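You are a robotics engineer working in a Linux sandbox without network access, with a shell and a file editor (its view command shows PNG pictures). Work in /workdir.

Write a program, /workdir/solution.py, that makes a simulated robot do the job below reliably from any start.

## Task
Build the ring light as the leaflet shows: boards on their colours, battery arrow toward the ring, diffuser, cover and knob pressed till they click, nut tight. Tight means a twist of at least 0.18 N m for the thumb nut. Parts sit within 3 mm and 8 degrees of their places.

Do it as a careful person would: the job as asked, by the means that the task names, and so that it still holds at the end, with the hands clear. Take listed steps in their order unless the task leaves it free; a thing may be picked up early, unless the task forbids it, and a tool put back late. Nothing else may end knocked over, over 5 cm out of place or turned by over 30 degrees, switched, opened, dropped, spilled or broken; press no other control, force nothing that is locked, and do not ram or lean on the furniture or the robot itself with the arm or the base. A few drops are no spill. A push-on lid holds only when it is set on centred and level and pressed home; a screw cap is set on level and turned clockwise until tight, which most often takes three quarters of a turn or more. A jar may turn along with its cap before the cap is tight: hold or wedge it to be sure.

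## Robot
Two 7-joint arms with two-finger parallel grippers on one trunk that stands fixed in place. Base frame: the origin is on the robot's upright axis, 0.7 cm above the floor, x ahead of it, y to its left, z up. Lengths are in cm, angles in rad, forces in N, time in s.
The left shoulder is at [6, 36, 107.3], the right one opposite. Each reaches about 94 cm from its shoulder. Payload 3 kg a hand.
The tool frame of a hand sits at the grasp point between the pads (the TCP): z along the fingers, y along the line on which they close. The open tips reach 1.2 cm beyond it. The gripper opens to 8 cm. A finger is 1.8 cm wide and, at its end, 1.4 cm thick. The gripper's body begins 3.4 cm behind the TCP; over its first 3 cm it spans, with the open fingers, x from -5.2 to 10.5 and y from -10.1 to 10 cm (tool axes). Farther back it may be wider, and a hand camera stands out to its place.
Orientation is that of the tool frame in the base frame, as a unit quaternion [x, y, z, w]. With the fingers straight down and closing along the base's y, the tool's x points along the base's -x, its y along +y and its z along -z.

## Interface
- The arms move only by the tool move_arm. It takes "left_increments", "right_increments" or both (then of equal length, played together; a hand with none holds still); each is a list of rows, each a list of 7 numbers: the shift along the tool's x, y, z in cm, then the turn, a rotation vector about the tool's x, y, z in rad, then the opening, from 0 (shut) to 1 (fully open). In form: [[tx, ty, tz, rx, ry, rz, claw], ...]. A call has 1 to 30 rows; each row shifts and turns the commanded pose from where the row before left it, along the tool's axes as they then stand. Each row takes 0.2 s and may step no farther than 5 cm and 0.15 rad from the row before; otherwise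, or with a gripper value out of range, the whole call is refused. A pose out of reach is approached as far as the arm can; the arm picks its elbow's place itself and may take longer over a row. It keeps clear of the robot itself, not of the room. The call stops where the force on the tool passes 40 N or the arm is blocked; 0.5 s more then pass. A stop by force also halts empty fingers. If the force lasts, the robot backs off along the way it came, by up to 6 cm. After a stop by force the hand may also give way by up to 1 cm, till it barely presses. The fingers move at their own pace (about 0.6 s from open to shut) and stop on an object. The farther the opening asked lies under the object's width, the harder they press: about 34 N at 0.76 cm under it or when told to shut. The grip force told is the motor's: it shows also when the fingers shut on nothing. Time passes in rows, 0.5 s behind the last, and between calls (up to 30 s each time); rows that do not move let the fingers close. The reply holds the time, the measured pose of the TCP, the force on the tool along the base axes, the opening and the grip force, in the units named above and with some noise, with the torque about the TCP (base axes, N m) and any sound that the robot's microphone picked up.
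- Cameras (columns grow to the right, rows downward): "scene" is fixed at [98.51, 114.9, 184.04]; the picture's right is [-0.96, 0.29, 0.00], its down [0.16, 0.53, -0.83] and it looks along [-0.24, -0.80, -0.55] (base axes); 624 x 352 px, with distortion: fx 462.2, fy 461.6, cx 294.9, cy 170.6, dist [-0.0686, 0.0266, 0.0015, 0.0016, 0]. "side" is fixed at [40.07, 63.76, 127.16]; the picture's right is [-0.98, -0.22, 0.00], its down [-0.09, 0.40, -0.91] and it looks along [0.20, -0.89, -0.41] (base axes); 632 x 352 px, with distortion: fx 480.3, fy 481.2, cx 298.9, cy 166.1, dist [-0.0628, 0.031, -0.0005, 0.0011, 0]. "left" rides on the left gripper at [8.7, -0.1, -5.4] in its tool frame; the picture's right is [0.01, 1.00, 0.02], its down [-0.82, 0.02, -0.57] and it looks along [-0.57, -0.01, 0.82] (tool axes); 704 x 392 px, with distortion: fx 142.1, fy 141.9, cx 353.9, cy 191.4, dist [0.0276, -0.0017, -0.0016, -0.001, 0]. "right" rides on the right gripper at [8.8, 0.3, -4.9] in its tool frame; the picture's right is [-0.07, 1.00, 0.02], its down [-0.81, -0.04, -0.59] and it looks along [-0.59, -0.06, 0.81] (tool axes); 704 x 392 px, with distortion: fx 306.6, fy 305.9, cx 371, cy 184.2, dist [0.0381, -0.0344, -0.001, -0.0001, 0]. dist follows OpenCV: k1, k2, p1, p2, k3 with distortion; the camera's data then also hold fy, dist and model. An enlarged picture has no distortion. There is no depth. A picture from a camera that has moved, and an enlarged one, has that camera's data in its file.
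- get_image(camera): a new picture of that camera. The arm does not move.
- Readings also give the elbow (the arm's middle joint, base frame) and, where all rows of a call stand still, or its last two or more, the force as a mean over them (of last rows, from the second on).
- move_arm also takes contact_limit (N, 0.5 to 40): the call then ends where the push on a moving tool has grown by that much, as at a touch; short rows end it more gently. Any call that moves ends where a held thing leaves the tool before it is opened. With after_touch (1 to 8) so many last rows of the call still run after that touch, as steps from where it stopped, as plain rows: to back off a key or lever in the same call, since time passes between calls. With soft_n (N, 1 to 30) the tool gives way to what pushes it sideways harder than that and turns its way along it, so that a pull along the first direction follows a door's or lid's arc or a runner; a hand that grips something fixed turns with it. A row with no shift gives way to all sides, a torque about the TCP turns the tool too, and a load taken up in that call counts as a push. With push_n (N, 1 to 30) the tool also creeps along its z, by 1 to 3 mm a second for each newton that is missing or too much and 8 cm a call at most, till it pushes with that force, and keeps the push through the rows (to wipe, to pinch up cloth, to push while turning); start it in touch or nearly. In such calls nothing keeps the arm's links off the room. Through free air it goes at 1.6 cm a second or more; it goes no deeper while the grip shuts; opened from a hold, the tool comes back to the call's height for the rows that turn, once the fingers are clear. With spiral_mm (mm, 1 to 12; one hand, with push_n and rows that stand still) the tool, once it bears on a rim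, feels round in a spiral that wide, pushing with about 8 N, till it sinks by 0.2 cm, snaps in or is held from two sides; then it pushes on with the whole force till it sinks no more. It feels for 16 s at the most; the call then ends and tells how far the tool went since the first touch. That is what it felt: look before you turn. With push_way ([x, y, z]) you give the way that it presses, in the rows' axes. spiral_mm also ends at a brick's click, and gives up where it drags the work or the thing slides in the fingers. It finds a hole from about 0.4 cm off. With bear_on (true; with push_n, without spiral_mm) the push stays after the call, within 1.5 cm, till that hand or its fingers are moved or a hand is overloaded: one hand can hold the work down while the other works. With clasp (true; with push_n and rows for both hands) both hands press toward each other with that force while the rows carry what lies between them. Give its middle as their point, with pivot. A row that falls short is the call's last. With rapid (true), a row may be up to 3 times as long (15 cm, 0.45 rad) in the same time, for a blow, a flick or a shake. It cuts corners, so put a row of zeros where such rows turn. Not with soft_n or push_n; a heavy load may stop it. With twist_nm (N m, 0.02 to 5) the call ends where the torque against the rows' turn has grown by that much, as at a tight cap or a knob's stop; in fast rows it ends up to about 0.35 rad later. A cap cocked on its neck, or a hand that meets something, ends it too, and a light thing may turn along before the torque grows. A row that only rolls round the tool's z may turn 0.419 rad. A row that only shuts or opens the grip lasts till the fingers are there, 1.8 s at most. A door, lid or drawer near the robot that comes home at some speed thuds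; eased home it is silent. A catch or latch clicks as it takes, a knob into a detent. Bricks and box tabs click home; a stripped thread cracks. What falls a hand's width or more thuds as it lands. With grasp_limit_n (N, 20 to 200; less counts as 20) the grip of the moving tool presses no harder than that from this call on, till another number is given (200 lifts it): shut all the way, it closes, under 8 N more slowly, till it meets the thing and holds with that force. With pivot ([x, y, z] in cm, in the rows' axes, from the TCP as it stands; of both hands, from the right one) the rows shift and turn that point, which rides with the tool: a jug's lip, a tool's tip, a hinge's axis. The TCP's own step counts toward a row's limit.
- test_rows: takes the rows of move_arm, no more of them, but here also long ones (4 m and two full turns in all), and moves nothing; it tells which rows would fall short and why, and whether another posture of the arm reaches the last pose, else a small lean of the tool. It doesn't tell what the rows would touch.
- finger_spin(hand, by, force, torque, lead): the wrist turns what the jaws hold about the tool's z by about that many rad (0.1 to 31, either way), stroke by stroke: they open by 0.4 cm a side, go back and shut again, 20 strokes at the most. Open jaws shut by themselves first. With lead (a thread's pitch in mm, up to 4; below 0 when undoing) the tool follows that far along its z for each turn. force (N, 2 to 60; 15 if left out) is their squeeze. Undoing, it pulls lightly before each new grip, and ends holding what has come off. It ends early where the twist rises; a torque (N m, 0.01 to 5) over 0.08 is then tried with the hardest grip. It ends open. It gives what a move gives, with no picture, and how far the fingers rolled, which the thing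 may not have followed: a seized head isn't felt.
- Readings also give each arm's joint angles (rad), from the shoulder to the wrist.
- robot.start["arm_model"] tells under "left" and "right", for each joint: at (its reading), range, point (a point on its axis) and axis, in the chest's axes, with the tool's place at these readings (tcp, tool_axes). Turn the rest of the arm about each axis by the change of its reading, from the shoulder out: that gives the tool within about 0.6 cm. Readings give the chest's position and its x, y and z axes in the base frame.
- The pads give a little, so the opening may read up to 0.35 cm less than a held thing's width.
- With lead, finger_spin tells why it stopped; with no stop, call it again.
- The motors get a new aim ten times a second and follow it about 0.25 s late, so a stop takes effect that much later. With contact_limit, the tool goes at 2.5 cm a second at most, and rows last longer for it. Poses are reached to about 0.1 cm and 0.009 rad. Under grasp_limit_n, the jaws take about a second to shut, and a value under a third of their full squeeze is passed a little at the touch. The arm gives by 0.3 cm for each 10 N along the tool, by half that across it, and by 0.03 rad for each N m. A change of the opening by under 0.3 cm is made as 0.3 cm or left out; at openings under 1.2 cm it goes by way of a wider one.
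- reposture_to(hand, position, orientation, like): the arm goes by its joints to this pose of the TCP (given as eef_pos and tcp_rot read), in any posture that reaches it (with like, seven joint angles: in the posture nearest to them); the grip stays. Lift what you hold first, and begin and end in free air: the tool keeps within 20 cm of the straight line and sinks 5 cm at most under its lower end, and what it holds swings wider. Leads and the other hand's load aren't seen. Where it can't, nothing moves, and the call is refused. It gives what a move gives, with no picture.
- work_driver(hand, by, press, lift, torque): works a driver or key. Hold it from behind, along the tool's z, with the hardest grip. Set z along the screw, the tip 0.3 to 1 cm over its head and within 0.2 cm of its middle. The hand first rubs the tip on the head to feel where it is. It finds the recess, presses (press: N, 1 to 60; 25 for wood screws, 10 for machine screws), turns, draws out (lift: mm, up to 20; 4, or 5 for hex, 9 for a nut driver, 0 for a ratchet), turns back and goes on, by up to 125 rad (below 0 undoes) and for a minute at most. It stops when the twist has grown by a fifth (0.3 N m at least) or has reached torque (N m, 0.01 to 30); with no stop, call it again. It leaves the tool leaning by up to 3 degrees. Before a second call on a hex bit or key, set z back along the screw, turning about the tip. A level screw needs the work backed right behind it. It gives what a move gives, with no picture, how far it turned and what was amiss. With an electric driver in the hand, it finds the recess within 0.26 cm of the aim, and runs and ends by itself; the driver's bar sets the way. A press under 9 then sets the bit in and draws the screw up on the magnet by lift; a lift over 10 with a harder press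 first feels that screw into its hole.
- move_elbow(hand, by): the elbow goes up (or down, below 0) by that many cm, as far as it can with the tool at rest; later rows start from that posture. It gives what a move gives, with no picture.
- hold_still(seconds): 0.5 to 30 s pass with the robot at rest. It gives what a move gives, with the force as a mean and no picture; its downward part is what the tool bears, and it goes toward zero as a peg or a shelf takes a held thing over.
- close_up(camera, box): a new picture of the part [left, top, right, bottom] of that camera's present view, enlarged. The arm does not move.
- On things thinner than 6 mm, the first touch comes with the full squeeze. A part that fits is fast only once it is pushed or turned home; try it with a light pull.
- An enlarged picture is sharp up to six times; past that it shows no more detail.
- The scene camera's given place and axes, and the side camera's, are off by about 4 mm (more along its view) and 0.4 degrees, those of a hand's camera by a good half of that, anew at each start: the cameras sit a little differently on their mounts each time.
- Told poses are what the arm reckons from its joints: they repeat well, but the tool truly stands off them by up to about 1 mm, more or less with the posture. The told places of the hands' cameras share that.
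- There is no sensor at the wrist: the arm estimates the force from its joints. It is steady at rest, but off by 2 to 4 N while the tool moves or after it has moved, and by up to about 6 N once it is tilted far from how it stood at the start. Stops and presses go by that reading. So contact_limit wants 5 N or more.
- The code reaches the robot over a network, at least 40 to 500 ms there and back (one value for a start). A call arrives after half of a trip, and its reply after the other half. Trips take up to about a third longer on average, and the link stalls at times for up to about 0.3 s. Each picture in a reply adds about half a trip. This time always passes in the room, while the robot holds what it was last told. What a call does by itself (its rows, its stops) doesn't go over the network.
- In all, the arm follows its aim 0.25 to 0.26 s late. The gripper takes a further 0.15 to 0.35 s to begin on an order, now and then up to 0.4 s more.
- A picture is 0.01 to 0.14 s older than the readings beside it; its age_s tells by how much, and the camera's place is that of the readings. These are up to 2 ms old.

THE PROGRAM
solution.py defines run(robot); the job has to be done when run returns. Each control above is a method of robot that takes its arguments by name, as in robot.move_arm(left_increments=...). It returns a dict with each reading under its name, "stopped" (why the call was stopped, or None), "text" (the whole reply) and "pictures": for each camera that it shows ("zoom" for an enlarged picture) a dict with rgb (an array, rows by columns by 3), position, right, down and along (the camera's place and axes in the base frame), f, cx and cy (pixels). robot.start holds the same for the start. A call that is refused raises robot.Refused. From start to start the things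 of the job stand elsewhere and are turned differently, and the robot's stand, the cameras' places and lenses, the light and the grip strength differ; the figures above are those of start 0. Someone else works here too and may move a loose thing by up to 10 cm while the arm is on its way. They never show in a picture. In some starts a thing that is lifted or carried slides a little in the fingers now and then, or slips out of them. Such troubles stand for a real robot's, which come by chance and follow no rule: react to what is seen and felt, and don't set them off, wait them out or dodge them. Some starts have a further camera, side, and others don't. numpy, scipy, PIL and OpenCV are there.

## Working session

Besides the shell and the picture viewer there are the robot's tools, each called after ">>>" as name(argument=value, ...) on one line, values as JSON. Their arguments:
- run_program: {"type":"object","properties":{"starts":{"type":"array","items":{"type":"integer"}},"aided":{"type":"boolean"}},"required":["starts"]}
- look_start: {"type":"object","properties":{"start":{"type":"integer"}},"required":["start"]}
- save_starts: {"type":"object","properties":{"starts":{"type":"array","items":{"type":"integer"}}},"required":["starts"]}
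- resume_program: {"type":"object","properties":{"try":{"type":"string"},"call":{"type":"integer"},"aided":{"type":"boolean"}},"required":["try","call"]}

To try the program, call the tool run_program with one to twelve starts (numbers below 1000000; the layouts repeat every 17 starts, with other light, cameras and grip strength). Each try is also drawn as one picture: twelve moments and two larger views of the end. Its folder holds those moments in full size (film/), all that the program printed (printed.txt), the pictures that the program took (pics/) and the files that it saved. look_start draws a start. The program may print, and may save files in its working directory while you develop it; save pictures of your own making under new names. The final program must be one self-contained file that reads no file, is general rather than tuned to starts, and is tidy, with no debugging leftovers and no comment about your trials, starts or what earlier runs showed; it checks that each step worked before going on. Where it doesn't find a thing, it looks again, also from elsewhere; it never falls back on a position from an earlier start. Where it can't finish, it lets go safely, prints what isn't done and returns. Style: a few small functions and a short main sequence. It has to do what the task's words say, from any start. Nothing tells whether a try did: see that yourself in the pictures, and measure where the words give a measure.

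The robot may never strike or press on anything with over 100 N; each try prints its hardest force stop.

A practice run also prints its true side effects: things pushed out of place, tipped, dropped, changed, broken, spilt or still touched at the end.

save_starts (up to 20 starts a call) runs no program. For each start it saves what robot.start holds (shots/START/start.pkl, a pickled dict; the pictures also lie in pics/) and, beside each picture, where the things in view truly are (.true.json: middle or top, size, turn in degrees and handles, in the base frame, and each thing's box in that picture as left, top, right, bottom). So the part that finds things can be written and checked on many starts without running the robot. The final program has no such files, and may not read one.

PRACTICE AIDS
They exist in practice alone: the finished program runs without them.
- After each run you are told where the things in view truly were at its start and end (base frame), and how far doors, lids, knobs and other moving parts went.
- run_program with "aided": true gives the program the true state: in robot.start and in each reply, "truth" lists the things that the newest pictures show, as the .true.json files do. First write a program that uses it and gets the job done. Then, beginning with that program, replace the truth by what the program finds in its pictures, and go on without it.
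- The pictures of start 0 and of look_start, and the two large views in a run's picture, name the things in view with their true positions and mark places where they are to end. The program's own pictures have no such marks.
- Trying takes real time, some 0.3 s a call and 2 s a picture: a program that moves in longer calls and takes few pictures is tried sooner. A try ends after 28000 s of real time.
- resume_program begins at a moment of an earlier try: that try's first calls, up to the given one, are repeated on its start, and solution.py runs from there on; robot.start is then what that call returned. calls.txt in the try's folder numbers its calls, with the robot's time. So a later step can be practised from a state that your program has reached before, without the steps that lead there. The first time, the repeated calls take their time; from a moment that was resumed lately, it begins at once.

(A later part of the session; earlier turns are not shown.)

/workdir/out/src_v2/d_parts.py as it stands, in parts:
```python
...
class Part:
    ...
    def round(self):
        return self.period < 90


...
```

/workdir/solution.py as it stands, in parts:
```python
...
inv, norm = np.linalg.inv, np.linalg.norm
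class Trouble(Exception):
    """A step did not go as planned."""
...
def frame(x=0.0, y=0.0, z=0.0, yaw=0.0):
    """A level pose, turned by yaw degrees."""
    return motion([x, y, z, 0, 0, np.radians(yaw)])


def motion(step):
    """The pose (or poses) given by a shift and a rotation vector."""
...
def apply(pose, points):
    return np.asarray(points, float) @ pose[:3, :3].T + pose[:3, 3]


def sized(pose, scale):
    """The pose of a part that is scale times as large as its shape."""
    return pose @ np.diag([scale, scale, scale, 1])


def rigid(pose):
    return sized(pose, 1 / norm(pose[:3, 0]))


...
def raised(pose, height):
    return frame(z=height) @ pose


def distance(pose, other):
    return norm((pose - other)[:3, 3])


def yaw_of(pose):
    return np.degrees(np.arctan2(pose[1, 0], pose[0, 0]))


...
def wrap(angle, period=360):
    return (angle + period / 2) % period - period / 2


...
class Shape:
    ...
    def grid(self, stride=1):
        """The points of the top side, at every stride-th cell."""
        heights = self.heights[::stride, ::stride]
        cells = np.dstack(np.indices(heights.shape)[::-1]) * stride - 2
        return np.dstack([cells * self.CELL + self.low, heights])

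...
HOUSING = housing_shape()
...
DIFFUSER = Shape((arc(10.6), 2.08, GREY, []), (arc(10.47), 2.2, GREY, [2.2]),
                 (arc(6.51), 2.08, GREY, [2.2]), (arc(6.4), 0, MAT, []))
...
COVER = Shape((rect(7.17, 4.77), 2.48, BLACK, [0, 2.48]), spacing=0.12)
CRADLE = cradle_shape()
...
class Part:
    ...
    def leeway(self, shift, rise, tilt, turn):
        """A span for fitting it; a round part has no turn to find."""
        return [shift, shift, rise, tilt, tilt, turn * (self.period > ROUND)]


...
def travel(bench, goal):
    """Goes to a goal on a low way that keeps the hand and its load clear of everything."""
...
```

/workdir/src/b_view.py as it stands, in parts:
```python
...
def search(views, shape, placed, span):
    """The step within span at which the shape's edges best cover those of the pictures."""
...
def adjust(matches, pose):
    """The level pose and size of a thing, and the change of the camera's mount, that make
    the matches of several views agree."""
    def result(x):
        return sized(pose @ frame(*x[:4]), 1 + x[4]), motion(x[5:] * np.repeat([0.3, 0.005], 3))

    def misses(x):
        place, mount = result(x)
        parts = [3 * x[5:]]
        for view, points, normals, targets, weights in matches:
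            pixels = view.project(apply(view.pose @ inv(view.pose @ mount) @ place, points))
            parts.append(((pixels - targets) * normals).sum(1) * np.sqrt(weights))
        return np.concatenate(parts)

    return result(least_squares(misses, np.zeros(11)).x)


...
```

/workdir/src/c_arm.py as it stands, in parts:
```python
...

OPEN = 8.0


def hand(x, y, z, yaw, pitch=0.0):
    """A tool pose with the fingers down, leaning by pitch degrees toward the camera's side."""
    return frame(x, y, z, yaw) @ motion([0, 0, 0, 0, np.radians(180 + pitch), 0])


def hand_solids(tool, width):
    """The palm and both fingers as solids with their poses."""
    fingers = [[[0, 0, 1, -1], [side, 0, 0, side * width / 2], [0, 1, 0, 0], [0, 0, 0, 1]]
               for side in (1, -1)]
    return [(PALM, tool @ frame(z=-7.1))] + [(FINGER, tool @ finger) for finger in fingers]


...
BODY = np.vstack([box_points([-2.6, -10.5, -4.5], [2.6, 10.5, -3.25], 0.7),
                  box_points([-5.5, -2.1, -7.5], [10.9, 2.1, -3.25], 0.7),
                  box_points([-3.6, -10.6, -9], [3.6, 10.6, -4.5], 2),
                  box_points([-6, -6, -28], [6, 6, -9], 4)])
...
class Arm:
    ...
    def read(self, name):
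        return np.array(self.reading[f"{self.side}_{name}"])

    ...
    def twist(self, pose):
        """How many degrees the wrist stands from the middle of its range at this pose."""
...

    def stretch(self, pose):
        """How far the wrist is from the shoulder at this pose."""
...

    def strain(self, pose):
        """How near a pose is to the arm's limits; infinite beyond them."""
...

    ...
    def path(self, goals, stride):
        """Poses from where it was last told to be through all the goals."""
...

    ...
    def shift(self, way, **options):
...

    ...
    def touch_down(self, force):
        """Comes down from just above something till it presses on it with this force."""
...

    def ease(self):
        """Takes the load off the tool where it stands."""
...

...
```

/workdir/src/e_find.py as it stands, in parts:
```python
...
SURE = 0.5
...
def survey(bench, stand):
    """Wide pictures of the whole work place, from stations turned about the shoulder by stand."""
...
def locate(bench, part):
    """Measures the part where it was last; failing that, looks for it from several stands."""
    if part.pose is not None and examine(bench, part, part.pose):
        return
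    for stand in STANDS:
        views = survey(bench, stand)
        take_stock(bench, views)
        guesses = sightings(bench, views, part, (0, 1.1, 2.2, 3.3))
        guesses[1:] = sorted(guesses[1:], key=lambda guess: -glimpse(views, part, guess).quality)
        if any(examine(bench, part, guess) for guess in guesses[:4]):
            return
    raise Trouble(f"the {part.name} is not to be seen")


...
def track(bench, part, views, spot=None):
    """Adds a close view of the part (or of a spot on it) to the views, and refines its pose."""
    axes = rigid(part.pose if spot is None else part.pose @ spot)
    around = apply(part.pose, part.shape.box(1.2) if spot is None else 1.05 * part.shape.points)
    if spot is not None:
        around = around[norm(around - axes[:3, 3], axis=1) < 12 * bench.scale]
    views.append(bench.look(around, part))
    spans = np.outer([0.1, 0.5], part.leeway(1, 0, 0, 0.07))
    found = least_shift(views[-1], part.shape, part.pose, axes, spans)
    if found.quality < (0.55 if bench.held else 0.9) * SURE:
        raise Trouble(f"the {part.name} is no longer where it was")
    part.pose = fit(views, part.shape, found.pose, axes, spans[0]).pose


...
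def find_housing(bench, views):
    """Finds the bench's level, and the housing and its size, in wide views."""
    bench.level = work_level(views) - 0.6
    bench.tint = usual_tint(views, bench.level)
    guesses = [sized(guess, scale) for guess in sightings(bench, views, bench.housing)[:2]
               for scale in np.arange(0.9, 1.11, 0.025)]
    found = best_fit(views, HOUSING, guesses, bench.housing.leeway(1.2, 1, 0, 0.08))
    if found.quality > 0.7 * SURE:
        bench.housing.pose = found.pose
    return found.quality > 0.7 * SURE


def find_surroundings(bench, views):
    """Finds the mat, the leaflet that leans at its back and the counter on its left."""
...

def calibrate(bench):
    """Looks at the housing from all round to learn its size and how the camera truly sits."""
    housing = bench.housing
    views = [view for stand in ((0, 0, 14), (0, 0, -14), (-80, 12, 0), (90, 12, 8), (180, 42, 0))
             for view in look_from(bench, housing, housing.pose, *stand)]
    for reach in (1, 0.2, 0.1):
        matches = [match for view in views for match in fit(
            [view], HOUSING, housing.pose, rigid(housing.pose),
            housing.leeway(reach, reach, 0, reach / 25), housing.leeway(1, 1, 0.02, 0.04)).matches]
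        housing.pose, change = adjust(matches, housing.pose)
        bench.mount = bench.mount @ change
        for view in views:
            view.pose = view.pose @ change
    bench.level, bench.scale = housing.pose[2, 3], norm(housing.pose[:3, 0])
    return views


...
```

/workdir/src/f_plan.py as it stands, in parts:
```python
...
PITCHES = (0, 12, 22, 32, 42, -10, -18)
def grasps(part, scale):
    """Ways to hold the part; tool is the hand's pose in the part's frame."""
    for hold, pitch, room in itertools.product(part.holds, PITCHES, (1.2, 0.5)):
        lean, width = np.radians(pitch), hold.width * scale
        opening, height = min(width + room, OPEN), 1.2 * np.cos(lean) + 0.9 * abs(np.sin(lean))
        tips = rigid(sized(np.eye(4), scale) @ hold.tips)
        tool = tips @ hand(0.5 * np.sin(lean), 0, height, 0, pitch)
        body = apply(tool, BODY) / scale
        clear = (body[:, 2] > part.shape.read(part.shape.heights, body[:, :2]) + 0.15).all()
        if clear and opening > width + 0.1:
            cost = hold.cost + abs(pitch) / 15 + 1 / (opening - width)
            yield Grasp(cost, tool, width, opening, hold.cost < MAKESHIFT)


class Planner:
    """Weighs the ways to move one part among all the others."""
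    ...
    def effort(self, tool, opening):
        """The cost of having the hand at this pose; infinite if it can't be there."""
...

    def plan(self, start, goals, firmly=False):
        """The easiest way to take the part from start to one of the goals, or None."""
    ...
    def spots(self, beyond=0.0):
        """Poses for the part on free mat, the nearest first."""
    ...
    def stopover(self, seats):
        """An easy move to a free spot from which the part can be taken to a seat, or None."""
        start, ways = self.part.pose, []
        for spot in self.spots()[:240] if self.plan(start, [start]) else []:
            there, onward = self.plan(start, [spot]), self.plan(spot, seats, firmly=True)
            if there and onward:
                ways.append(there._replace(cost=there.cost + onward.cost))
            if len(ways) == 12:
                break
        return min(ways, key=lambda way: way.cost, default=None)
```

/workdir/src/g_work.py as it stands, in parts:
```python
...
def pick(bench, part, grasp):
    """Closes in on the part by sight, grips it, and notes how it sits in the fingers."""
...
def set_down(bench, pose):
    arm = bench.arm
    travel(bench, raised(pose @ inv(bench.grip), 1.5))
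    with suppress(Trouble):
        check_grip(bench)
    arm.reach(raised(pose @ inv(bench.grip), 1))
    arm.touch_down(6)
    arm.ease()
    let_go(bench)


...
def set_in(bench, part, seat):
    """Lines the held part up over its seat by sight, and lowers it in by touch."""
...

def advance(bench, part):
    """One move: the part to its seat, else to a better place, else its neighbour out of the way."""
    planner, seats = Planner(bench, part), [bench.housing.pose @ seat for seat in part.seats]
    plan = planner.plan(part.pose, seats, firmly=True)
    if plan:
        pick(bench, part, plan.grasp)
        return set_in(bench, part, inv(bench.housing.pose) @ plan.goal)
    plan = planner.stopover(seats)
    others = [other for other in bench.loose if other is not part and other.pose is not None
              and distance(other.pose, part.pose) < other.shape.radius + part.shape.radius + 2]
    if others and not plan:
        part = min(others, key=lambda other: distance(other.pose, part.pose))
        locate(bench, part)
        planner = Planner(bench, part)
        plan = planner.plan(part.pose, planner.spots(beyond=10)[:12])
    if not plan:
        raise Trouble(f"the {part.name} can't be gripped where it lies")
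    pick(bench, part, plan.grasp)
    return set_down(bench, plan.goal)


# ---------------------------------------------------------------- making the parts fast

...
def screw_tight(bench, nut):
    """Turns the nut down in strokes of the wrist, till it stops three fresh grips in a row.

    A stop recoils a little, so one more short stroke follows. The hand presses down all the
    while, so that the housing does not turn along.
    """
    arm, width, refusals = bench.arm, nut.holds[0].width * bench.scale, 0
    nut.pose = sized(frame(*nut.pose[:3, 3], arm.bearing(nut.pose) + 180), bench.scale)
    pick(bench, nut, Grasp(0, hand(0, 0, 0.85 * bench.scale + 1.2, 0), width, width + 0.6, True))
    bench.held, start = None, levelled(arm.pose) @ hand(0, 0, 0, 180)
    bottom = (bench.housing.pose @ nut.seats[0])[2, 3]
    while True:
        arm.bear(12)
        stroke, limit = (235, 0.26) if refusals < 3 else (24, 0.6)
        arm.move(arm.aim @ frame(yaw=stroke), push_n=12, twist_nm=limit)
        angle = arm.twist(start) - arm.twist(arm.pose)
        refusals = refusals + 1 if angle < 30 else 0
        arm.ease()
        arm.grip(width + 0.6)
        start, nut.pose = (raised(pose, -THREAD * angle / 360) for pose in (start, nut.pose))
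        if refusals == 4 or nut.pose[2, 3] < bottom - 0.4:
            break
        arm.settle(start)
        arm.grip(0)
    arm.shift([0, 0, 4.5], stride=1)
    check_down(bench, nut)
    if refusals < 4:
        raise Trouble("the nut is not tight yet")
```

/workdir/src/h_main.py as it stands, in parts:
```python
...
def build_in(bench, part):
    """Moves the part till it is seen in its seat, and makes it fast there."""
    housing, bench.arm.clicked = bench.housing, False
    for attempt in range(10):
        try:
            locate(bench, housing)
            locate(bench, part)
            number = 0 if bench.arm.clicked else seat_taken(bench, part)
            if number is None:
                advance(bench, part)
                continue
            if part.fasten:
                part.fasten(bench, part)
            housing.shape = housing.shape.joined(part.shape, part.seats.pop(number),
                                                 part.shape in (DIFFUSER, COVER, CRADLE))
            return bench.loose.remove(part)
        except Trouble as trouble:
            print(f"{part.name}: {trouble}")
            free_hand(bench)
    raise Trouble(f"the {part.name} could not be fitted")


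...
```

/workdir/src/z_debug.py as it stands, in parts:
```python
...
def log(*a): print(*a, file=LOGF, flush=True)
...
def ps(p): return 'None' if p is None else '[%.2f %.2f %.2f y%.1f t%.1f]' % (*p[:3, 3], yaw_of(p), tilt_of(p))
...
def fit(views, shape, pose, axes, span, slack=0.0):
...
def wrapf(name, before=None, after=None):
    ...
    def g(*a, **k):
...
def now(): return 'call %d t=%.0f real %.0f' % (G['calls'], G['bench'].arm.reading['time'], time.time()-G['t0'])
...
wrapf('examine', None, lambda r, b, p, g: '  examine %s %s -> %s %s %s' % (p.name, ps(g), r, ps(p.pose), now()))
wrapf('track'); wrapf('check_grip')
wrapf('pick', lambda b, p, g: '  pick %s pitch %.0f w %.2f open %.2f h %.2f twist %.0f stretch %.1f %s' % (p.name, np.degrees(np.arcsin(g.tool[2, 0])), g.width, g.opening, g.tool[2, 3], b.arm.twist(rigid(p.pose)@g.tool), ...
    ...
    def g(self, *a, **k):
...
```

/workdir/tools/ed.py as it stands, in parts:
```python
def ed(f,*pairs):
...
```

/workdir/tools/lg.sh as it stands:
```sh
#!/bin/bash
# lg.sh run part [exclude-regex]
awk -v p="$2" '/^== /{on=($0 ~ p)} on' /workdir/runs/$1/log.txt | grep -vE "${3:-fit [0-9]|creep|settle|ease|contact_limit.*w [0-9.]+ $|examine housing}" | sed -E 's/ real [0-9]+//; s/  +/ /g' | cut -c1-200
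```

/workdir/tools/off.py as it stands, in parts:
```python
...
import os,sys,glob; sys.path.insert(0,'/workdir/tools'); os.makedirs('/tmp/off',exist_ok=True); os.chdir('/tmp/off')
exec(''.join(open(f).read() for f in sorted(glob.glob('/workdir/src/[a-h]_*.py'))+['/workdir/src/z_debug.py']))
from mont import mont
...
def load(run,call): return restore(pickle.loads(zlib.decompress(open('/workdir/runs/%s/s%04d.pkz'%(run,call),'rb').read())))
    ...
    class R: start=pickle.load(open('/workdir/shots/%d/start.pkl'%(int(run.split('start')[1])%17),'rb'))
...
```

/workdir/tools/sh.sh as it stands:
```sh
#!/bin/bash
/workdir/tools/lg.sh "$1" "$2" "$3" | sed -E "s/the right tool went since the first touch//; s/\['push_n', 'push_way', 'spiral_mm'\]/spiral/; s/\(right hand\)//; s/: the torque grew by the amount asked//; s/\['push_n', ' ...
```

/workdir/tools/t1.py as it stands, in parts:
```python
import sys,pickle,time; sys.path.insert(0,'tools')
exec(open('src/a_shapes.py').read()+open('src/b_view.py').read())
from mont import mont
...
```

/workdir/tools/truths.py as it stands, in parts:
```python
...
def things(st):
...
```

```bash
cd /workdir && cat > tools/cal.py <<'E'
import sys,glob,re; sys.path.insert(0,'/workdir/tools')
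import numpy as np
from truths import things
for r in sys.argv[1:]:
  for f in sorted(glob.glob('/workdir/runs/%s_start*/log.txt'%r)):
    s=int(f.split('start')[1].split('/')[0]); l=[l for l in open(f) if l.startswith('  cal')][0]
    x,y,z,a,sc=map(float,re.match(r'  cal \[(\S+) (\S+) (\S+) y(\S+) t\S+ s (\S+)',l).groups())
    T=things(s%17); t=[t for t in T if 'housing' in t['name']][0]; ts=t['size'][0]/33.8
    lev=np.mean([q['centre'][2]-q['size'][2]/2 for q in T if any(k in q['name'] for k in ('light b','housing','batt','crad','diff','nut','knob'))])
    c=np.array(t['centre'][:2])-6.3*ts*np.array([np.cos(np.radians(a)),np.sin(np.radians(a))])
    print(s,'dxy',(np.array([x,y])-c).round(2),'dz %.2f'%(z-lev),'s %.3f'%(sc/ts),np.round(eval(l.split('mount')[1]),3).tolist())
E
python3 tools/cal.py 022 023 024; python3 tools/mont.py /tmp/m.png 2 900 runs/024_start198/f398.jpg runs/024_start198/f405.jpg runs/024_start198/f376.jpg runs/024_start198/f402.jpg
```

```text
10 dxy [-0.03  0.01] dz -0.07 s 0.999 [-0.204, -0.33, -0.283, -0.002, -0.004, 0.0]
11 dxy [-0.09  0.06] dz -0.06 s 0.996 [0.044, -0.197, -0.068, -0.004, -0.001, -0.001]
13 dxy [ 0.02 -0.  ] dz -0.09 s 1.000 [-0.011, -0.083, -0.125, -0.008, -0.001, -0.001]
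14 dxy [ 0.01 -0.07] dz -0.12 s 0.997 [-0.152, -0.435, 0.729, -0.007, 0.0, 0.003]
15 dxy [0.02 0.33] dz -0.12 s 0.999 [-0.192, 0.055, -0.021, -0.003, -0.003, -0.002]
16 dxy [-0.01  0.01] dz -0.04 s 0.997 [0.043, 0.027, 0.022, -0.005, 0.002, -0.004]
7 dxy [ 0.06 -0.03] dz 0.01 s 0.998 [-0.13, -0.159, -0.171, -0.003, -0.005, 0.0]
9 dxy [ 0.   -0.02] dz 0.08 s 0.997 [0.069, -0.201, 0.13, -0.008, -0.002, -0.001]
170 dxy [-0.02  0.  ] dz -0.10 s 0.999 [0.14, -0.164, 0.115, -0.004, -0.0, -0.002]
171 dxy [ 0.01 -0.03] dz -0.07 s 1.000 [-0.095, -0.168, 0.401, -0.002, -0.002, 0.003]
172 dxy [ 0.01 -0.02] dz -0.02 s 0.998 [-0.259, -0.024, -0.184, -0.003, -0.004, -0.002]
173 dxy [0.   0.01] dz -0.04 s 0.999 [-0.184, -0.109, 0.326, 0.001, 0.003, -0.0]
174 dxy [-0.08 -0.08] dz -0.21 s 0.998 [-0.134, -0.317, 0.642, -0.002, 0.006, -0.01]
175 dxy [-0.01  0.05] dz -0.08 s 0.997 [0.001, -0.246, -0.214, 0.002, 0.0, 0.002]
176 dxy [-0.08 -0.04] dz -0.04 s 0.998 [-0.366, -0.114, 0.026, -0.006, 0.004, -0.002]
178 dxy [-0.04  0.03] dz -0.05 s 0.998 [0.099, -0.18, 0.059, -0.003, -0.005, -0.002]
179 dxy [0.01 0.11] dz -0.01 s 0.997 [-0.215, -0.274, -0.006, -0.006, -0.004, 0.008]
180 dxy [0.03 0.03] dz 0.05 s 1.000 [-0.222, -0.034, 0.04, -0.008, 0.006, 0.001]
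187 dxy [0.04 0.02] dz -0.06 s 1.000 [-0.082, -0.211, -0.21, -0.005, 0.001, 0.004]
189 dxy [0.1  0.05] dz -0.18 s 0.998 [0.119, -0.417, 0.125, -0.005, -0.002, -0.005]
190 dxy [-0.09  0.04] dz -0.12 s 0.998 [0.15, -0.215, 0.582, -0.0, 0.0, -0.002]
193 dxy [ 0.05 -0.  ] dz 0.02 s 0.999 [0.05, -0.202, -0.026, 0.003, -0.0, 0.002]
194 dxy [0.04 0.04] dz -0.17 s 0.997 [0.056, -0.047, 0.355, -0.003, -0.006, -0.002]
195 dxy [ 0.04 -0.02] dz 0.00 s 0.997 [-0.007, -0.262, -0.103, -0.006, 0.006, 0.001]
196 dxy [-0.03  0.1 ] dz -0.09 s 0.996 [0.306, -0.235, 0.317, -0.003, -0.0, -0.001]
198 dxy [-0.01 -0.04] dz -0.34 s 0.998 [0.035, -0.359, -0.398, -0.003, -0.005, -0.0]
199 dxy [ 0.01 -0.05] dz -0.10 s 0.998 [-0.108, 0.04, -0.334, -0.001, 0.002, -0.001]
201 dxy [-0.06 -0.11] dz 0.01 s 0.998 [-0.101, -0.174, 0.081, -0.004, 0.001, 0.001]
202 dxy [0.03 0.07] dz -0.10 s 1.001 [-0.024, -0.16, 0.311, -0.008, -0.004, 0.004]
203 dxy [-0.03  0.07] dz 0.04 s 0.998 [-0.156, -0.092, -0.174, -0.005, 0.004, -0.002]
```

View /tmp/m.png

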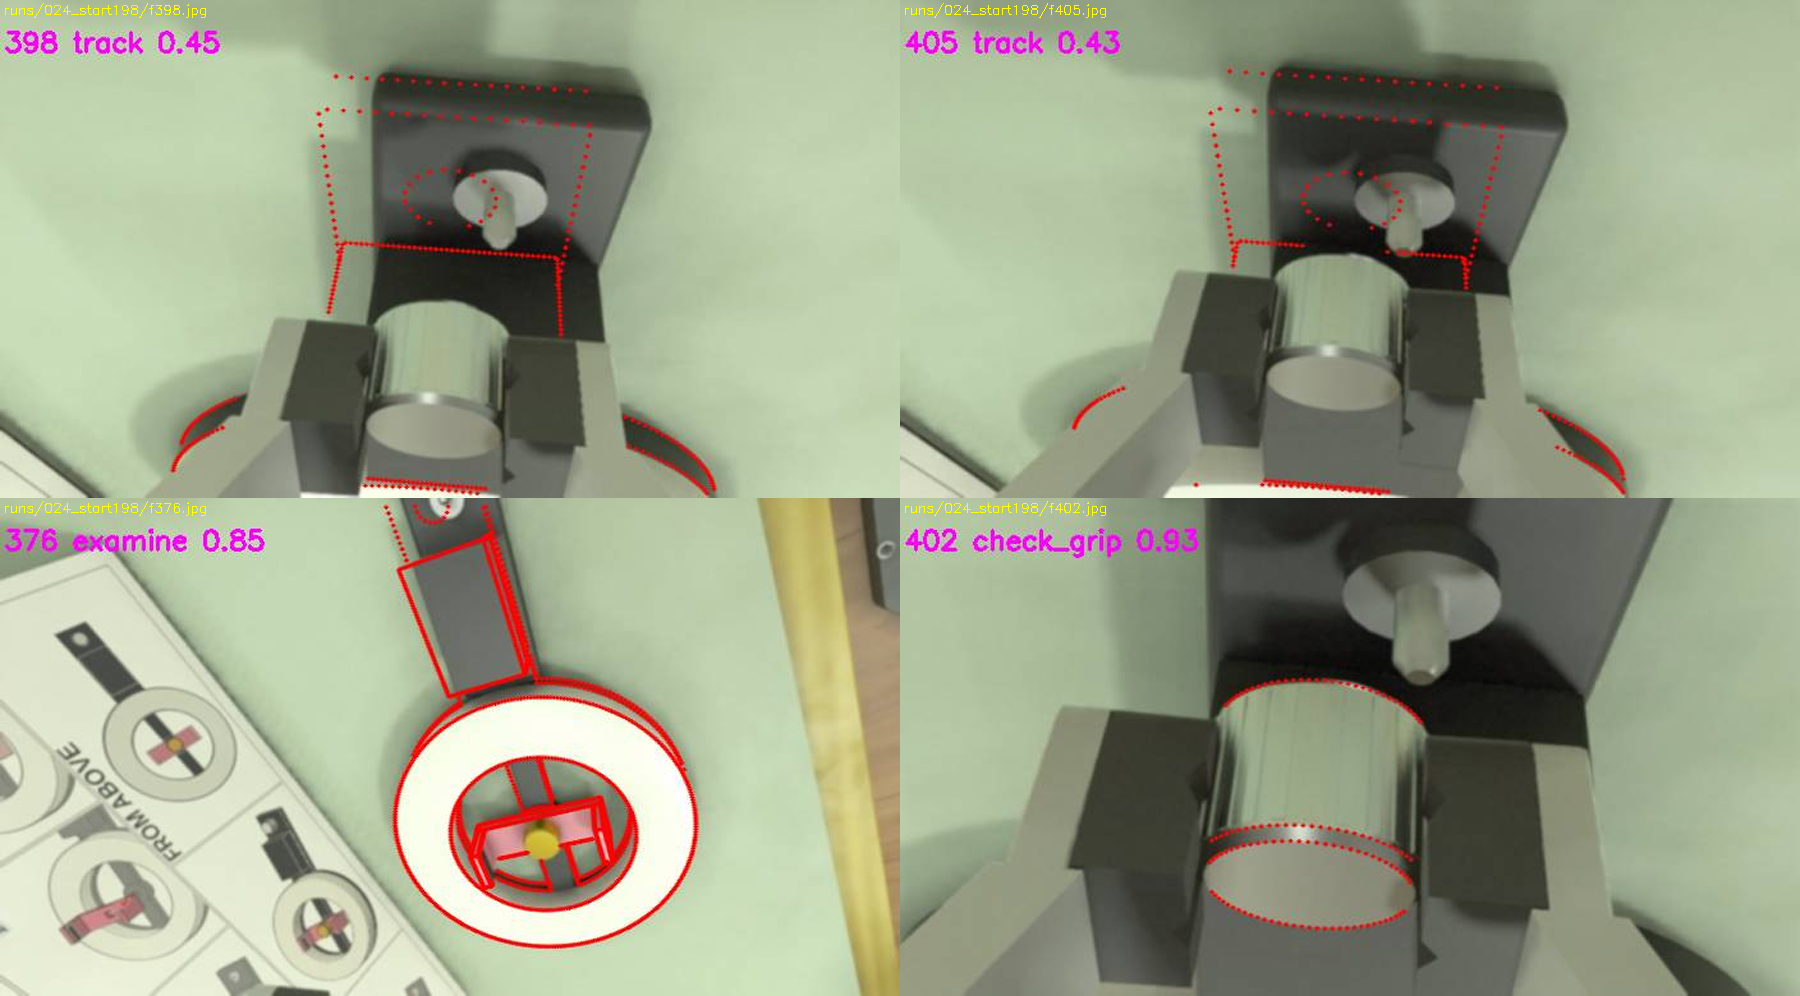

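```bash
cd /workdir && for p in knob diffuser; do tools/sh.sh 024_start193 $p 'settle|ease|check_grip' | awk '/set_in/{n++} n>=1' | grep -E "track|bear \[8|housing|seat_taken" | cut -c1-110; done; cat tools/t6.py | head -40
```

```text
 fit 343 track v1 dof3 q0.89 n300 mm [-0.1 -0.3 0. ] deg [ 0. -0. 0.1]
 fit 344 track v1 dof3 q0.88 n300 mm [-0.1 -0.3 0. ] deg [ 0. -0. 0.1]
 fit 345 track v1 dof3 q0.89 n296 mm [ 0. -0. 0.] deg [ 0. -0. -0.]
 fit 350 track v1 dof3 q0.88 n243 mm [ 0.1 -0.3 -0. ] deg [ 0. -0. -0.]
 fit 351 track v1 dof3 q0.87 n243 mm [ 0.1 -0.3 -0. ] deg [ 0. -0. 0.]
 fit 352 track v2 dof3 q0.88 n542 mm [-0. 0.2 0. ] deg [ 0. -0. 0.]
 bear [8] 4 F [-3.4 3.4 7.5] rel [0.14 -0.02 0.76 y-0.1 t0.5] 
 bear [8] 3 F [-3.4 -0.1 7.2] rel [-0.06 0.10 0.90 y-0.1 t0.4] 
 bear [8] 4 F [-2.4 0.8 8. ] rel [-0.16 -0.00 0.95 y0.4 t0.4] 
 bear [8] 3 F [-2.5 -0.1 8.1] rel [-0.02 -0.08 0.95 y-0.1 t0.2] 
 bear [8] 4 F [-2.1 -0.8 8.4] rel [0.01 -0.08 0.92 y-0.1 t0.2] 
 bear [8] 6 F [-2.1 0.7 7.6] rel [0.17 -0.06 0.08 y-0.1 t0.2] 
 ex housing True [77.00 -9.36 76.29 y-93.4 t0.0]
 seat_taken 0 [0.03 0.03 0.17 y164.7 t0.2]
 fit 158 track v1 dof3 q0.61 n163 mm [-0.4 0. -0. ] deg [-0. 0. 0.2]
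 fit 159 track v1 dof3 q0.65 n175 mm [-0.9 2.9 -0. ] deg [-0. 0. -0.6]
 fit 160 track v1 dof3 q0.64 n163 mm [ 0. -0. -0.] deg [-0. 0. 0.1]
 fit 165 track v1 dof3 q0.49 n183 mm [ 0. -0.3 -0. ] deg [-0. 0. 0.2]
 fit 166 track v1 dof3 q0.50 n181 mm [ 0.4 -0.8 -0. ] deg [-0. 0. 0.9]
 fit 167 track v2 dof3 q0.54 n345 mm [ 0.1 -0.1 -0. ] deg [-0. 0. 0.2]
 bear [8] 4 F [ 0.3 -0.6 8.5] rel [0.06 -0.02 0.86 y0.4 t0.1] 
 bear [8] 3 F [-2.6 -1.6 8.2] rel [-0.04 0.04 0.86 y-0.1 t0.0] 
 bear [8] 9 F [-0.3 -4. 6.7] rel [-0.00 -0.15 0.15 y-0.2 t0.6] 
 ex housing True [77.25 -9.28 76.29 y-97.2 t0.0]
 seat_taken 0 [0.01 -0.05 0.11 y105.7 t0.4]
from off import *
rng=np.random.default_rng(int(sys.argv[1])); R={}
for run in sys.argv[2:]:
    b=from_log(run); o=[]
    while b.loose:
        p=b.loose[0]; home=p.pose; seats=[b.housing.pose@s for s in p.seats]; pl=Planner(b,p); t0=time.time(); n=0
        for k in range(300):
            a=rng.uniform(0,6.3); p.pose=home if k==0 else frame(*rng.uniform(3,10)*np.array([np.cos(a),np.sin(a)]))@home
            pts=apply(p.pose,p.shape.surface(8))
            if k and (pl.tight.height(pts).max()>b.level+.05 or p.pose[1,3]<-84 or not b.mat[tuple(((p.pose[:2,3]-CORNER)/CELL).astype(int).clip(0,[319,499]))]): continue
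            q=pl.plan(p.pose,seats,True); r='D' if q else 'S' if pl.stopover(seats) else 'X'
            if k==0: o.append(r); q0=q
            else: R.setdefault(p.name,[]).append(r)
            if r=='X': print(run,p.name,ps(p.pose),'r %.1f'%norm((p.pose[:3,3]-b.arm.shoulder)[:2]),'easel',apply(inv(b.easel.pose),p.pose[:3,3])[:2],'pickable' if pl.plan(p.pose,[p.pose]) else '')
            n+=1
            if n>8: break
        i=int(np.argmin([distance(q0.goal,s) for s in seats])) if q0 else 0
        b.housing.shape=b.housing.shape.joined(p.shape,p.seats.pop(i),False); b.loose.pop(0)
    print(run,''.join(o),flush=True)
print({k:[v.count(c) for c in 'DSX'] for k,v in R.items()})
```

```bash
cd /workdir/tools && nproc; R=(024_start187 023_start171 024_start189 024_start190 023_start174 023_start175 024_start193 024_start194 024_start195 024_start196 023_start180 024_start198 024_start199 022_start13 024_start201 024_start202 024_start203); cat > t6.sh <<E
#!/bin/bash
cd /workdir/tools; export OMP_NUM_THREADS=1 OPENBLAS_NUM_THREADS=1
echo ${R[@]} | tr ' ' '\n' | xargs -P \$(nproc) -I{} sh -c "python3 t6.py \$1 {} > /tmp/t6_{}.txt 2>&1"
cat /tmp/t6_*.txt | grep -v '^{' | sed 's/^02._start//' | cut -c1-120
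E
chmod +x t6.sh; time ./t6.sh 1
```

```text
2
13 blue board [89.50 -50.97 74.50 y-147.4 t0.0] r 84.8 easel [ -0.42 -31.46] 
13 blue board [94.40 -55.14 74.50 y-147.4 t0.0] r 90.5 easel [  4.37 -35.77] 
13 blue board [91.77 -50.79 74.50 y-147.4 t0.0] r 87.0 easel [  1.85 -31.35] 
13 DDDSDDSDDD
171 yellow board [93.31 -41.41 74.83 y148.8 t0.0] r 87.5 easel [  0.64 -28.82] 
171 knob [96.56 -37.84 74.83 y0.0 t0.0] r 90.6 easel [  4.21 -25.57] 
171 DSDDDDDDDD
174 knob [88.14 -48.36 74.58 y5.0 t0.0] r 83.1 easel [  0.59 -23.13] 
174 DDDDDDSDDD
175 DDDDDDSDDD
180 yellow board [91.27 -42.54 76.36 y-152.3 t0.0] r 85.5 easel [ -2.33 -33.75] 
180 yellow board [92.37 -42.93 76.36 y-152.3 t0.0] r 86.7 easel [ -1.29 -34.29] 
180 yellow board [95.58 -39.94 76.36 y-152.3 t0.0] r 89.7 easel [  2.3  -31.75] 
180 yellow board [97.11 -42.39 76.36 y-152.3 t0.0] r 91.3 easel [  3.48 -34.38] 
180 yellow board [93.94 -42.51 76.36 y-152.3 t0.0] r 88.2 easel [  0.33 -34.08] 
180 yellow board [92.92 -36.46 76.36 y-152.3 t0.0] r 86.9 easel [  0.12 -27.95] 
180 diffuser [76.98 20.02 76.36 y0.0 t0.0] r 90.4 easel [-8.11 30.16] 
180 diffuser [78.35 23.04 76.36 y0.0 t0.0] r 93.4 easel [-6.34 32.97] 
180 DDDDDDSDDD
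187 yellow board [88.39 -58.37 74.63 y170.1 t0.0] r 85.4 easel [  5.96 -28.95] 
187 knob [72.95 -42.37 74.63 y0.0 t0.0] r 67.2 easel [-10.9  -14.44] 
187 DDDDDDSDDD
189 blue board [87.95 -52.68 74.44 y-156.5 t0.0] r 83.6 easel [  1.72 -30.9 ] 
189 knob [90.68 -46.02 74.44 y0.0 t0.0] r 85.3 easel [  3.92 -24.04] 
189 DDDSDDSDDD
190 yellow board [87.18 -57.90 74.36 y9.9 t0.0] r 84.1 easel [  2.75 -33.31] 
190 yellow board [88.28 -58.29 74.36 y9.9 t0.0] r 85.2 easel [  3.88 -33.64] 
190 yellow board [91.49 -55.30 74.36 y9.9 t0.0] r 87.6 easel [  6.92 -30.48] 
190 DDDSDDSDDD
193 yellow board [91.80 -48.59 76.29 y-144.6 t0.0] r 86.7 easel [ -0.47 -35.59] 
193 yellow board [92.90 -48.98 76.29 y-144.6 t0.0] r 87.9 easel [  0.62 -36.03] 
193 yellow board [96.11 -45.99 76.29 y-144.6 t0.0] r 90.7 easel [  3.94 -33.17] 
193 yellow board [97.64 -48.44 76.29 y-144.6 t0.0] r 92.5 easel [  5.37 -35.67] 
193 yellow board [94.47 -48.56 76.29 y-144.6 t0.0] r 89.4 easel [  2.2  -35.66] 
193 yellow board [93.45 -42.51 76.29 y-144.6 t0.0] r 87.7 easel [  1.42 -29.58] 
193 diffuser [79.46 19.38 76.29 y10.0 t0.0] r 92.0 easel [-10.07  32.82] 
193 DSDDDDDDDD
194 yellow board [89.58 -50.02 76.03 y-152.8 t0.0] r 84.7 easel [  0.7  -31.51] 
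194 diffuser [82.10 13.45 76.03 y5.0 t0.0] r 90.8 easel [-8.  31.8] 
194 diffuser [84.93 13.35 76.03 y5.0 t0.0] r 93.1 easel [-5.17 31.76] 
194 knob [92.30 -41.58 76.03 y0.0 t0.0] r 86.5 easel [  3.26 -23.02] 
194 DSDDDDSDDD
195 blue board [94.93 -49.76 76.04 y-159.1 t0.0] r 90.0 easel [  3.4  -36.74] 
195 blue board [93.44 -51.25 76.04 y-159.1 t0.0] r 88.8 easel [  1.83 -38.14] 
195 blue board [90.84 -41.40 76.04 y-159.1 t0.0] r 85.0 easel [ -0.23 -28.17] 
195 blue board [93.61 -49.90 76.04 y-159.1 t0.0] r 88.7 easel [  2.07 -36.8 ] 
195 blue board [93.34 -50.39 76.04 y-159.1 t0.0] r 88.5 easel [  1.78 -37.28] 
195 blue board [94.55 -49.42 76.04 y-159.1 t0.0] r 89.6 easel [  3.04 -36.38] 
195 DDDDDDSDDD
196 nut [68.58 -22.60 75.76 y0.0 t0.0] r 64.0 easel [-21.06  -7.32] 
196 DDDDDDSDDD
198 blue board [93.17 -47.42 75.09 y-136.7 t0.0] r 87.9 easel [  3.49 -32.88] 
198 blue board [89.44 -45.54 75.09 y-136.7 t0.0] r 84.0 easel [ -0.26 -31.05] 
198 DDDSDDSDDD
199 blue board [96.70 -48.17 75.78 y-1.4 t0.0] r 91.5 easel [  5.88 -32.22] 
199 blue board [97.06 -51.82 75.78 y-1.4 t0.0] r 92.4 easel [  6.22 -35.87] 
199 blue board [97.51 -49.65 75.78 y-1.4 t0.0] r 92.5 easel [  6.69 -33.69] 
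199 DDDDDDSDDD
201 yellow board [94.80 -49.99 75.94 y4.0 t0.0] r 89.9 easel [  4.78 -30.65] 
201 yellow board [96.33 -52.44 75.94 y4.0 t0.0] r 91.8 easel [  6.23 -33.14] 
201 yellow board [93.16 -52.56 75.94 y4.0 t0.0] r 88.7 easel [  3.06 -33.16] 
201 DDDDDDSDDD
202 blue board [91.51 -51.87 76.19 y-138.1 t0.0] r 87.0 easel [  0.45 -31.38] 
202 blue board [96.41 -56.04 76.19 y-138.1 t0.0] r 92.6 easel [  5.24 -35.68] 
202 blue board [93.78 -51.69 76.19 y-138.1 t0.0] r 89.2 easel [  2.72 -31.27] 
202 blue board [89.00 -50.86 76.19 y-138.1 t0.0] r 84.3 easel [ -2.04 -30.31] 
202 DDDSDDSDDD
203 knob [94.51 -42.97 74.52 y0.0 t0.0] r 88.8 easel [  3.32 -24.61] 
203 DDDDDDDDDD
real	4m8.120s
user	4m1.023s
sys	0m4.289s
```

```bash
cd /workdir && python3 - <<'E'
import glob,re,numpy as np
D=[]
for f in sorted(glob.glob('runs/02[234]_start*/log.txt')):
    L=open(f).read(); g=lambda k:np.array(list(map(float,re.search(r'\n?  %s \[(\S+) (\S+) (\S+) y(\S+)'%k,L).groups())))
    D.append(g('housing')-g('cal'))
D=np.array(D); print(D.mean(0).round(2),D.std(0).round(2),D.min(0).round(2),D.max(0).round(2))
E
```

```text
[-0.04  0.06  0.06  0.06] [0.27 0.21 0.43 0.19] [-0.57 -0.34 -0.71 -0.4 ] [0.62 0.5  0.89 0.5 ]
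```

```bash
cd /workdir
PYTHONPATH=tools python3 - <<'E'
from ed import ed
ed('b_view.py',
'''    """The level pose and size of a thing, and the change of the camera's mount, that make
    the matches of several views agree."""
    def result(x):
        return sized(pose @ frame(*x[:4]), 1 + x[4]), motion(x[5:] * np.repeat([0.3, 0.005], 3))
''','''    """The pose and size of a thing that lies at a known height, and the change of the camera's
    mount, that make the matches of several views agree."""
    def result(x):
        place = sized(pose @ frame(*x[:2], yaw=x[2]), 1 + x[3])
        return place, motion(x[4:] * np.repeat([0.3, 0.005], 3))
''','3 * x[5:]','3 * x[4:]','np.zeros(11)','np.zeros(10)')
ed('e_find.py',
'''    if found.quality > 0.7 * SURE:
        bench.housing.pose = found.pose
    return found.quality > 0.7 * SURE
''','''    if found.quality < 0.7 * SURE:
        raise Trouble("the housing is not to be seen")
    bench.housing.pose = found.pose
''',
'''def calibrate(bench):
''','''def feel_level(bench):
    """Touches the mat inside the ring with the shut fingers, to learn its exact height."""
    arm, housing = bench.arm, bench.housing
    tools = [rigid(housing.pose @ frame(0, y)) @ hand(0, 0, TIP + 2, yaw)
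             for y in (-4.1, 4.1) for yaw in (90, 270)]
    arm.opening = 0
    travel(bench, min(tools, key=lambda tool: arm.strain(tool) + arm.stretch(tool)))
    arm.touch_down(6)
    bench.level = housing.pose[2, 3] = arm.pose[2, 3] - TIP
    arm.ease()
    arm.shift([0, 0, 4.5], stride=1)


def calibrate(bench):
''',
'''        matches = [match for view in views for match in fit(
            [view], HOUSING, housing.pose, rigid(housing.pose),
            housing.leeway(reach, reach, 0, reach / 25), housing.leeway(1, 1, 0.02, 0.04)).matches]
        housing.pose, change = adjust(matches, housing.pose)
''','''        span, slack = housing.leeway(reach, reach, 0, reach / 25), housing.leeway(1, 1, 0.02, 0.04)
        fits = [fit([view], HOUSING, housing.pose, rigid(housing.pose), span, slack) for view in views]
        if sum(found.quality > SURE for found in fits) < 3:
            raise Trouble("the housing is no longer where it was")
        housing.pose, change = adjust(sum((found.matches for found in fits), []), housing.pose)
''',
'''        views = survey(bench, stand)
        if find_housing(bench, views):
            find_surroundings(bench, views)
''','''        with suppress(Trouble):
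            bench.mount = np.eye(4)
            views = survey(bench, stand)
            find_housing(bench, views)
            find_surroundings(bench, views)
            feel_level(bench)
''',
'np.outer([0.1, 0.5], part','np.outer([0.1, 0.4, 1.2], part')
ed('c_arm.py','OPEN = 8.0\n','OPEN, TIP = 8.0, 1.2\n',
'''def hand_solids(''','''def on_tips(pitch):
    """The tool pose at which the fingertips of a leaning hand stand on the origin."""
    lean = np.radians(pitch)
    return hand(0.5 * np.sin(lean), 0, TIP * np.cos(lean) + 0.9 * abs(np.sin(lean)), 0, pitch)


def hand_solids(''')
ed('f_plan.py',
'''        lean, width = np.radians(pitch), hold.width * scale
        opening, height = min(width + room, OPEN), 1.2 * np.cos(lean) + 0.9 * abs(np.sin(lean))
        tips = rigid(sized(np.eye(4), scale) @ hold.tips)
        tool = tips @ hand(0.5 * np.sin(lean), 0, height, 0, pitch)
        body = apply(tool, BODY) / scale
''','''        tool, width = rigid(sized(np.eye(4), scale) @ hold.tips) @ on_tips(pitch), hold.width * scale
        body, opening = apply(tool, BODY) / scale, min(width + room, OPEN)
''',
'''        return min(ways, key=lambda way: way.cost, default=None)
''','''        return min(ways, key=lambda way: way.cost, default=None)

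    def haul(self):
        """Where shut fingertips best bear on the part, and its way to where it can be gripped."""
        pose, top = self.part.pose, self.part.shape.grid(20)
        points = apply(pose, top[ndimage.minimum_filter(top[..., 2], 3) > 0.9 * top[..., 2]])
        tools = [frame(*point, yaw) @ on_tips(pitch) for point in points[::len(points) // 60 + 1]
                 for yaw in range(0, 360, 20) for pitch in PITCHES]
        costs = [self.effort(tool, 0) + distance(tool, pose) / 4 + tool[2, 2] for tool in tools]
        for way in ((spot - pose)[:3, 3] * [1, 1, 0] for spot in self.spots(beyond=4)):
            if min(costs) < np.inf and self.plan(frame(*way) @ pose, [frame(*way) @ pose]):
                return tools[np.argmin(costs)], way
        raise Trouble(f"the {self.part.name} can't be reached where it lies")
''')
s=open('src/g_work.py').read()
i,j=s.index('def advance('),s.index('# ---------------------------------------------------------------- making')
s=s[:i]+'''def drag(bench, part, tool, way):
    """Slides the part along the mat, under the shut fingertips."""
    arm = bench.arm
    arm.opening = 0
    travel(bench, raised(tool, 2))
    arm.touch_down(8)
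    arm.shift(way, stride=0.3)
    arm.ease()
    arm.shift([0, 0, 4.5], stride=1)
    part.pose = frame(*way) @ part.pose


def advance(bench, part):
    """One move of the part: to its seat if that can be done, else to a better place."""
    planner, seats = Planner(bench, part), [bench.housing.pose @ seat for seat in part.seats]
    if plan := planner.plan(part.pose, seats, firmly=True):
        pick(bench, part, plan.grasp)
        set_in(bench, part, inv(bench.housing.pose) @ plan.goal)
    elif plan := planner.stopover(seats):
        pick(bench, part, plan.grasp)
        set_down(bench, plan.goal)
    else:
        drag(bench, part, *planner.haul())


'''+s[j:]
s=s.replace('0.85 * bench.scale + 1.2','0.85 * bench.scale + TIP')
open('src/g_work.py','w').write(s)
ed('h_main.py','(DIFFUSER, COVER, CRADLE)','(DIFFUSER, COVER)')
ed('z_debug.py',"wrapf('track'); ","""wrapf('feel_level', None, lambda r, b: '  felt %.2f' % b.level)
wrapf('drag', lambda b, p, t, w: '  drag %s at %s pitch %.0f twist %.0f stretch %.1f way %s %s' % (p.name, (inv(p.pose)@t)[:3, 3], np.degrees(np.arcsin(t[2, 0])), b.arm.twist(t), b.arm.stretch(t), w, now()))
wrapf('track'); """)
E
cat > src/x_exp4.py <<'E'

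def build_in(bench, part):
    for p in sorted(bench.loose, key=lambda p: -p.pose[0, 3])[:5] + [q for q in bench.loose if q.name in ('diffuser', 'cradle', 'nut')]:
        try:
            locate(bench, p); before = p.pose; t = time.time()
            pl = Planner(bench, p)
            if 'board' in p.name:   # force a leaning hand near the end
                eff = pl.effort; pl.effort = lambda tool, o: eff(tool, o) + (bench.arm.stretch(tool) if o == 0 else 0)
            h = pl.haul(); log('haul time %.1f' % (time.time()-t))
            drag(bench, p, *h); locate(bench, p)
            log('RESULT', p.name, h[1], (p.pose-before)[:3, 3], wrap(yaw_of(p.pose)-yaw_of(before)))
        except Trouble as e: log('RESULT', p.name, e)
    raise Trouble('experiment over')
E
cat src/[a-h]_*.py src/z_debug.py src/x_exp4.py > solution.py; python3 --version; cat > tools/t13.py <<'E'
exec(open('/workdir/tools/off.py').read())
b=load('024_start201',sorted(int(f[-8:-4]) for f in glob.glob('/workdir/runs/024_start201/*.pkz'))[-1]); p=b.loose[0]; t=time.time()
tool,way=Planner(b,p).haul(); print(ps(p.pose),(inv(p.pose)@tool)[:3,3],b.arm.stretch(tool),b.arm.twist(tool),way,time.time()-t)
E
python3 tools/t13.py
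```

```text
Python 3.13.15
[94.57 -50.34 75.94 y-1.2 t0.0] [-2.23  4.18  1.91] 69.77599125056256 141.86204067156888 [-4.57  0.34  0.  ] 0.3101499080657959
```

>>> run_program(starts=[198], aided=true)

```text
start 198: the program ran to its end; ended at 376 s after 209 calls; force stops 0; side effects: none; picture: runs/025_start198/film.png
truly, at the start (base frame, cm): ring light housing middle [73.7, -20.7, 77.0], turned -101.0 degrees; yellow light board middle [68.8, -53.8, 76.2], turned 93.0 degrees; blue light board middle [61.3, -53.6, 76.2], turned 96.0 degrees; yellow light board middle [76.7, -53.6, 76.2], turned 76.0 degrees; blue light board middle [85.0, -51.2, 76.2], turned 133.0 degrees; battery pack middle [62.4, -37.2, 76.4], turned -128.0 degrees; phone cradle middle [61.7, -1.9, 77.3], turned -15.0 degrees; battery cover middle [84.2, -35.7, 76.6], turned 96.0 degrees; diffuser ring middle [75.2, 10.4, 76.5], turned 137.0 degrees; thumb nut middle [62.6, -26.2, 76.1], turned 38.0 degrees; dimmer knob middle [83.5, -42.4, 76.2], turned -25.0 degrees; green backdrop board middle [82.4, -20.5, 75.0], turned -91.0 degrees; ring light leaflet middle [98.1, -20.6, 88.5], turned -91.0 degrees; pair of orange shorts middle [71.7, 44.3, 94.4], its own corners (two of the hem, then the upper outer ends) [[67.6, 45.4, 91.2], [67.8, 33.5, 91.2], [78.6, 32.3, 91.5], [81.4, 46.4, 91.3]], the middle of its top edge [73.8, 36.6, 91.2], 18% lying open
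truly, at the end (base frame, cm): ring light housing middle [73.7, -20.7, 77.0], turned -101.0 degrees; yellow light board middle [68.8, -53.8, 76.2], turned 93.0 degrees; blue light board middle [61.3, -53.6, 76.2], turned 96.0 degrees; yellow light board middle [81.0, -53.0, 76.2], turned 74.0 degrees; blue light board middle [88.3, -54.3, 76.2], turned 133.0 degrees; battery pack middle [62.4, -37.2, 76.4], turned -128.0 degrees; phone cradle middle [62.5, 2.5, 77.3], turned -15.0 degrees; battery cover middle [80.2, -35.0, 76.6], turned 96.0 degrees; diffuser ring middle [75.2, 10.4, 76.5], turned 137.0 degrees; thumb nut middle [65.0, -22.6, 76.1], turned 38.0 degrees; dimmer knob middle [83.4, -42.7, 76.2], turned -28.0 degrees; pair of orange shorts middle [71.7, 44.3, 94.4], its own corners (two of the hem, then the upper outer ends) [[67.6, 45.4, 91.2], [67.8, 33.5, 91.2], [78.6, 32.3, 91.5], [81.4, 46.4, 91.3]], the middle of its top edge [73.8, 36.6, 91.2], 18% lying open
Stopped: experiment over. Not done: yellow board, yellow board, blue board, blue board, diffuser, battery, cover, cradle, nut, knob
```

```bash
cd /workdir && grep -E "RESULT|drag|felt|  cal|bear|TROUBLE|stopped|Error" runs/025_start198/log.txt | cut -c1-170; python3 tools/cal.py 025
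```

```text
    bear [6] [] 6 F [-1.7 -1.3  5.7] tcp [ 71.62 -13.69  76.62] tw -75 Mz 0.15 w 0.00 
  felt 75.42
  cal [74.78 -14.96 75.42 y-101.3 t0.0] s 0.9370 mount [-0.0191, -0.2746, -0.7246, -0.0031, -0.0041, 0.0002]
  drag blue board at [-1.21 -5.63  1.89] pitch 42 twist 123 stretch 59.7 way [ 3.15 -3.11  0.  ] call 39 t=98 real 97
    bear [8] [] 10 F [-1.8 -1.   7.7] tcp [ 81.47 -47.25  77.1 ] tw 123 Mz 0.12 w 0.00 
RESULT blue board [ 3.15 -3.11  0.  ] [ 3.17 -3.    0.  ] 0.21348398138704283
  drag cover at [-0.16  0.15  3.91] pitch -10 twist -25 stretch 66.6 way [-4.16  0.78  0.  ] call 66 t=144 real 143
    bear [8] [] 9 F [-1.4  0.2  6.7] tcp [ 84.08 -35.99  79.05] tw -25 Mz 0.04 w 0.00 
RESULT cover [-4.16  0.78  0.  ] [-4.03  0.71  0.  ] 0.03000402141435643
  drag knob at [-0.24 -0.18  3.03] pitch -10 twist -20 stretch 66.4 way [-3.51 -2.52  0.  ] call 90 t=179 real 183
    bear [8] [] 20 F [1.2 0.9 3.8] tcp [ 83.24 -42.65  78.21] tw -20 Mz 0.14 w 0.00 
RESULT knob [-3.51 -2.52  0.  ] [-0.12 -0.24  0.  ] 2.5067947717616335e-11
  drag yellow board at [ 1.48 -0.85  1.89] pitch 42 twist 128 stretch 54.2 way [4.21 0.95 0.  ] call 137 t=251 real 271
    bear [8] [] 7 F [-3.2 -0.6  8.1] tcp [ 74.63 -52.33  77.9 ] tw 128 Mz 0.14 w 0.00 
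RESULT yellow board [4.21 0.95 0.  ] [4.35 0.63 0.  ] -2.5065603044859017
RESULT diffuser the diffuser can't be reached where it lies
RESULT diffuser the diffuser can't be reached where it lies
  drag cradle at [ 0.06 -1.13  2.06] pitch -0 twist 3 stretch 57.9 way [0.84 4.41 0.  ] call 165 t=305 real 332
    bear [8] [] 8 F [-2.1 -1.9  6.8] tcp [62.08 -0.87 77.36] tw 3 Mz 0.17 w 0.00 
RESULT cradle [0.84 4.41 0.  ] [0.8  4.36 0.  ] -0.013117303992601137
  drag nut at [0.15 0.15 2.78] pitch -0 twist 5 stretch 49.5 way [2.45 3.73 0.  ] call 188 t=347 real 381
    bear [8] [] 9 F [-3.2 -0.3  8.2] tcp [ 62.76 -26.11  78.02] tw 5 Mz 0.15 w 0.00 
RESULT nut [2.45 3.73 0.  ] [2.42 3.56 0.  ] 5.627214250125689e-10
198 dxy [-0.08 -0.05] dz -0.01 s 0.999 [-0.019, -0.275, -0.725, -0.003, -0.004, 0.0]
```

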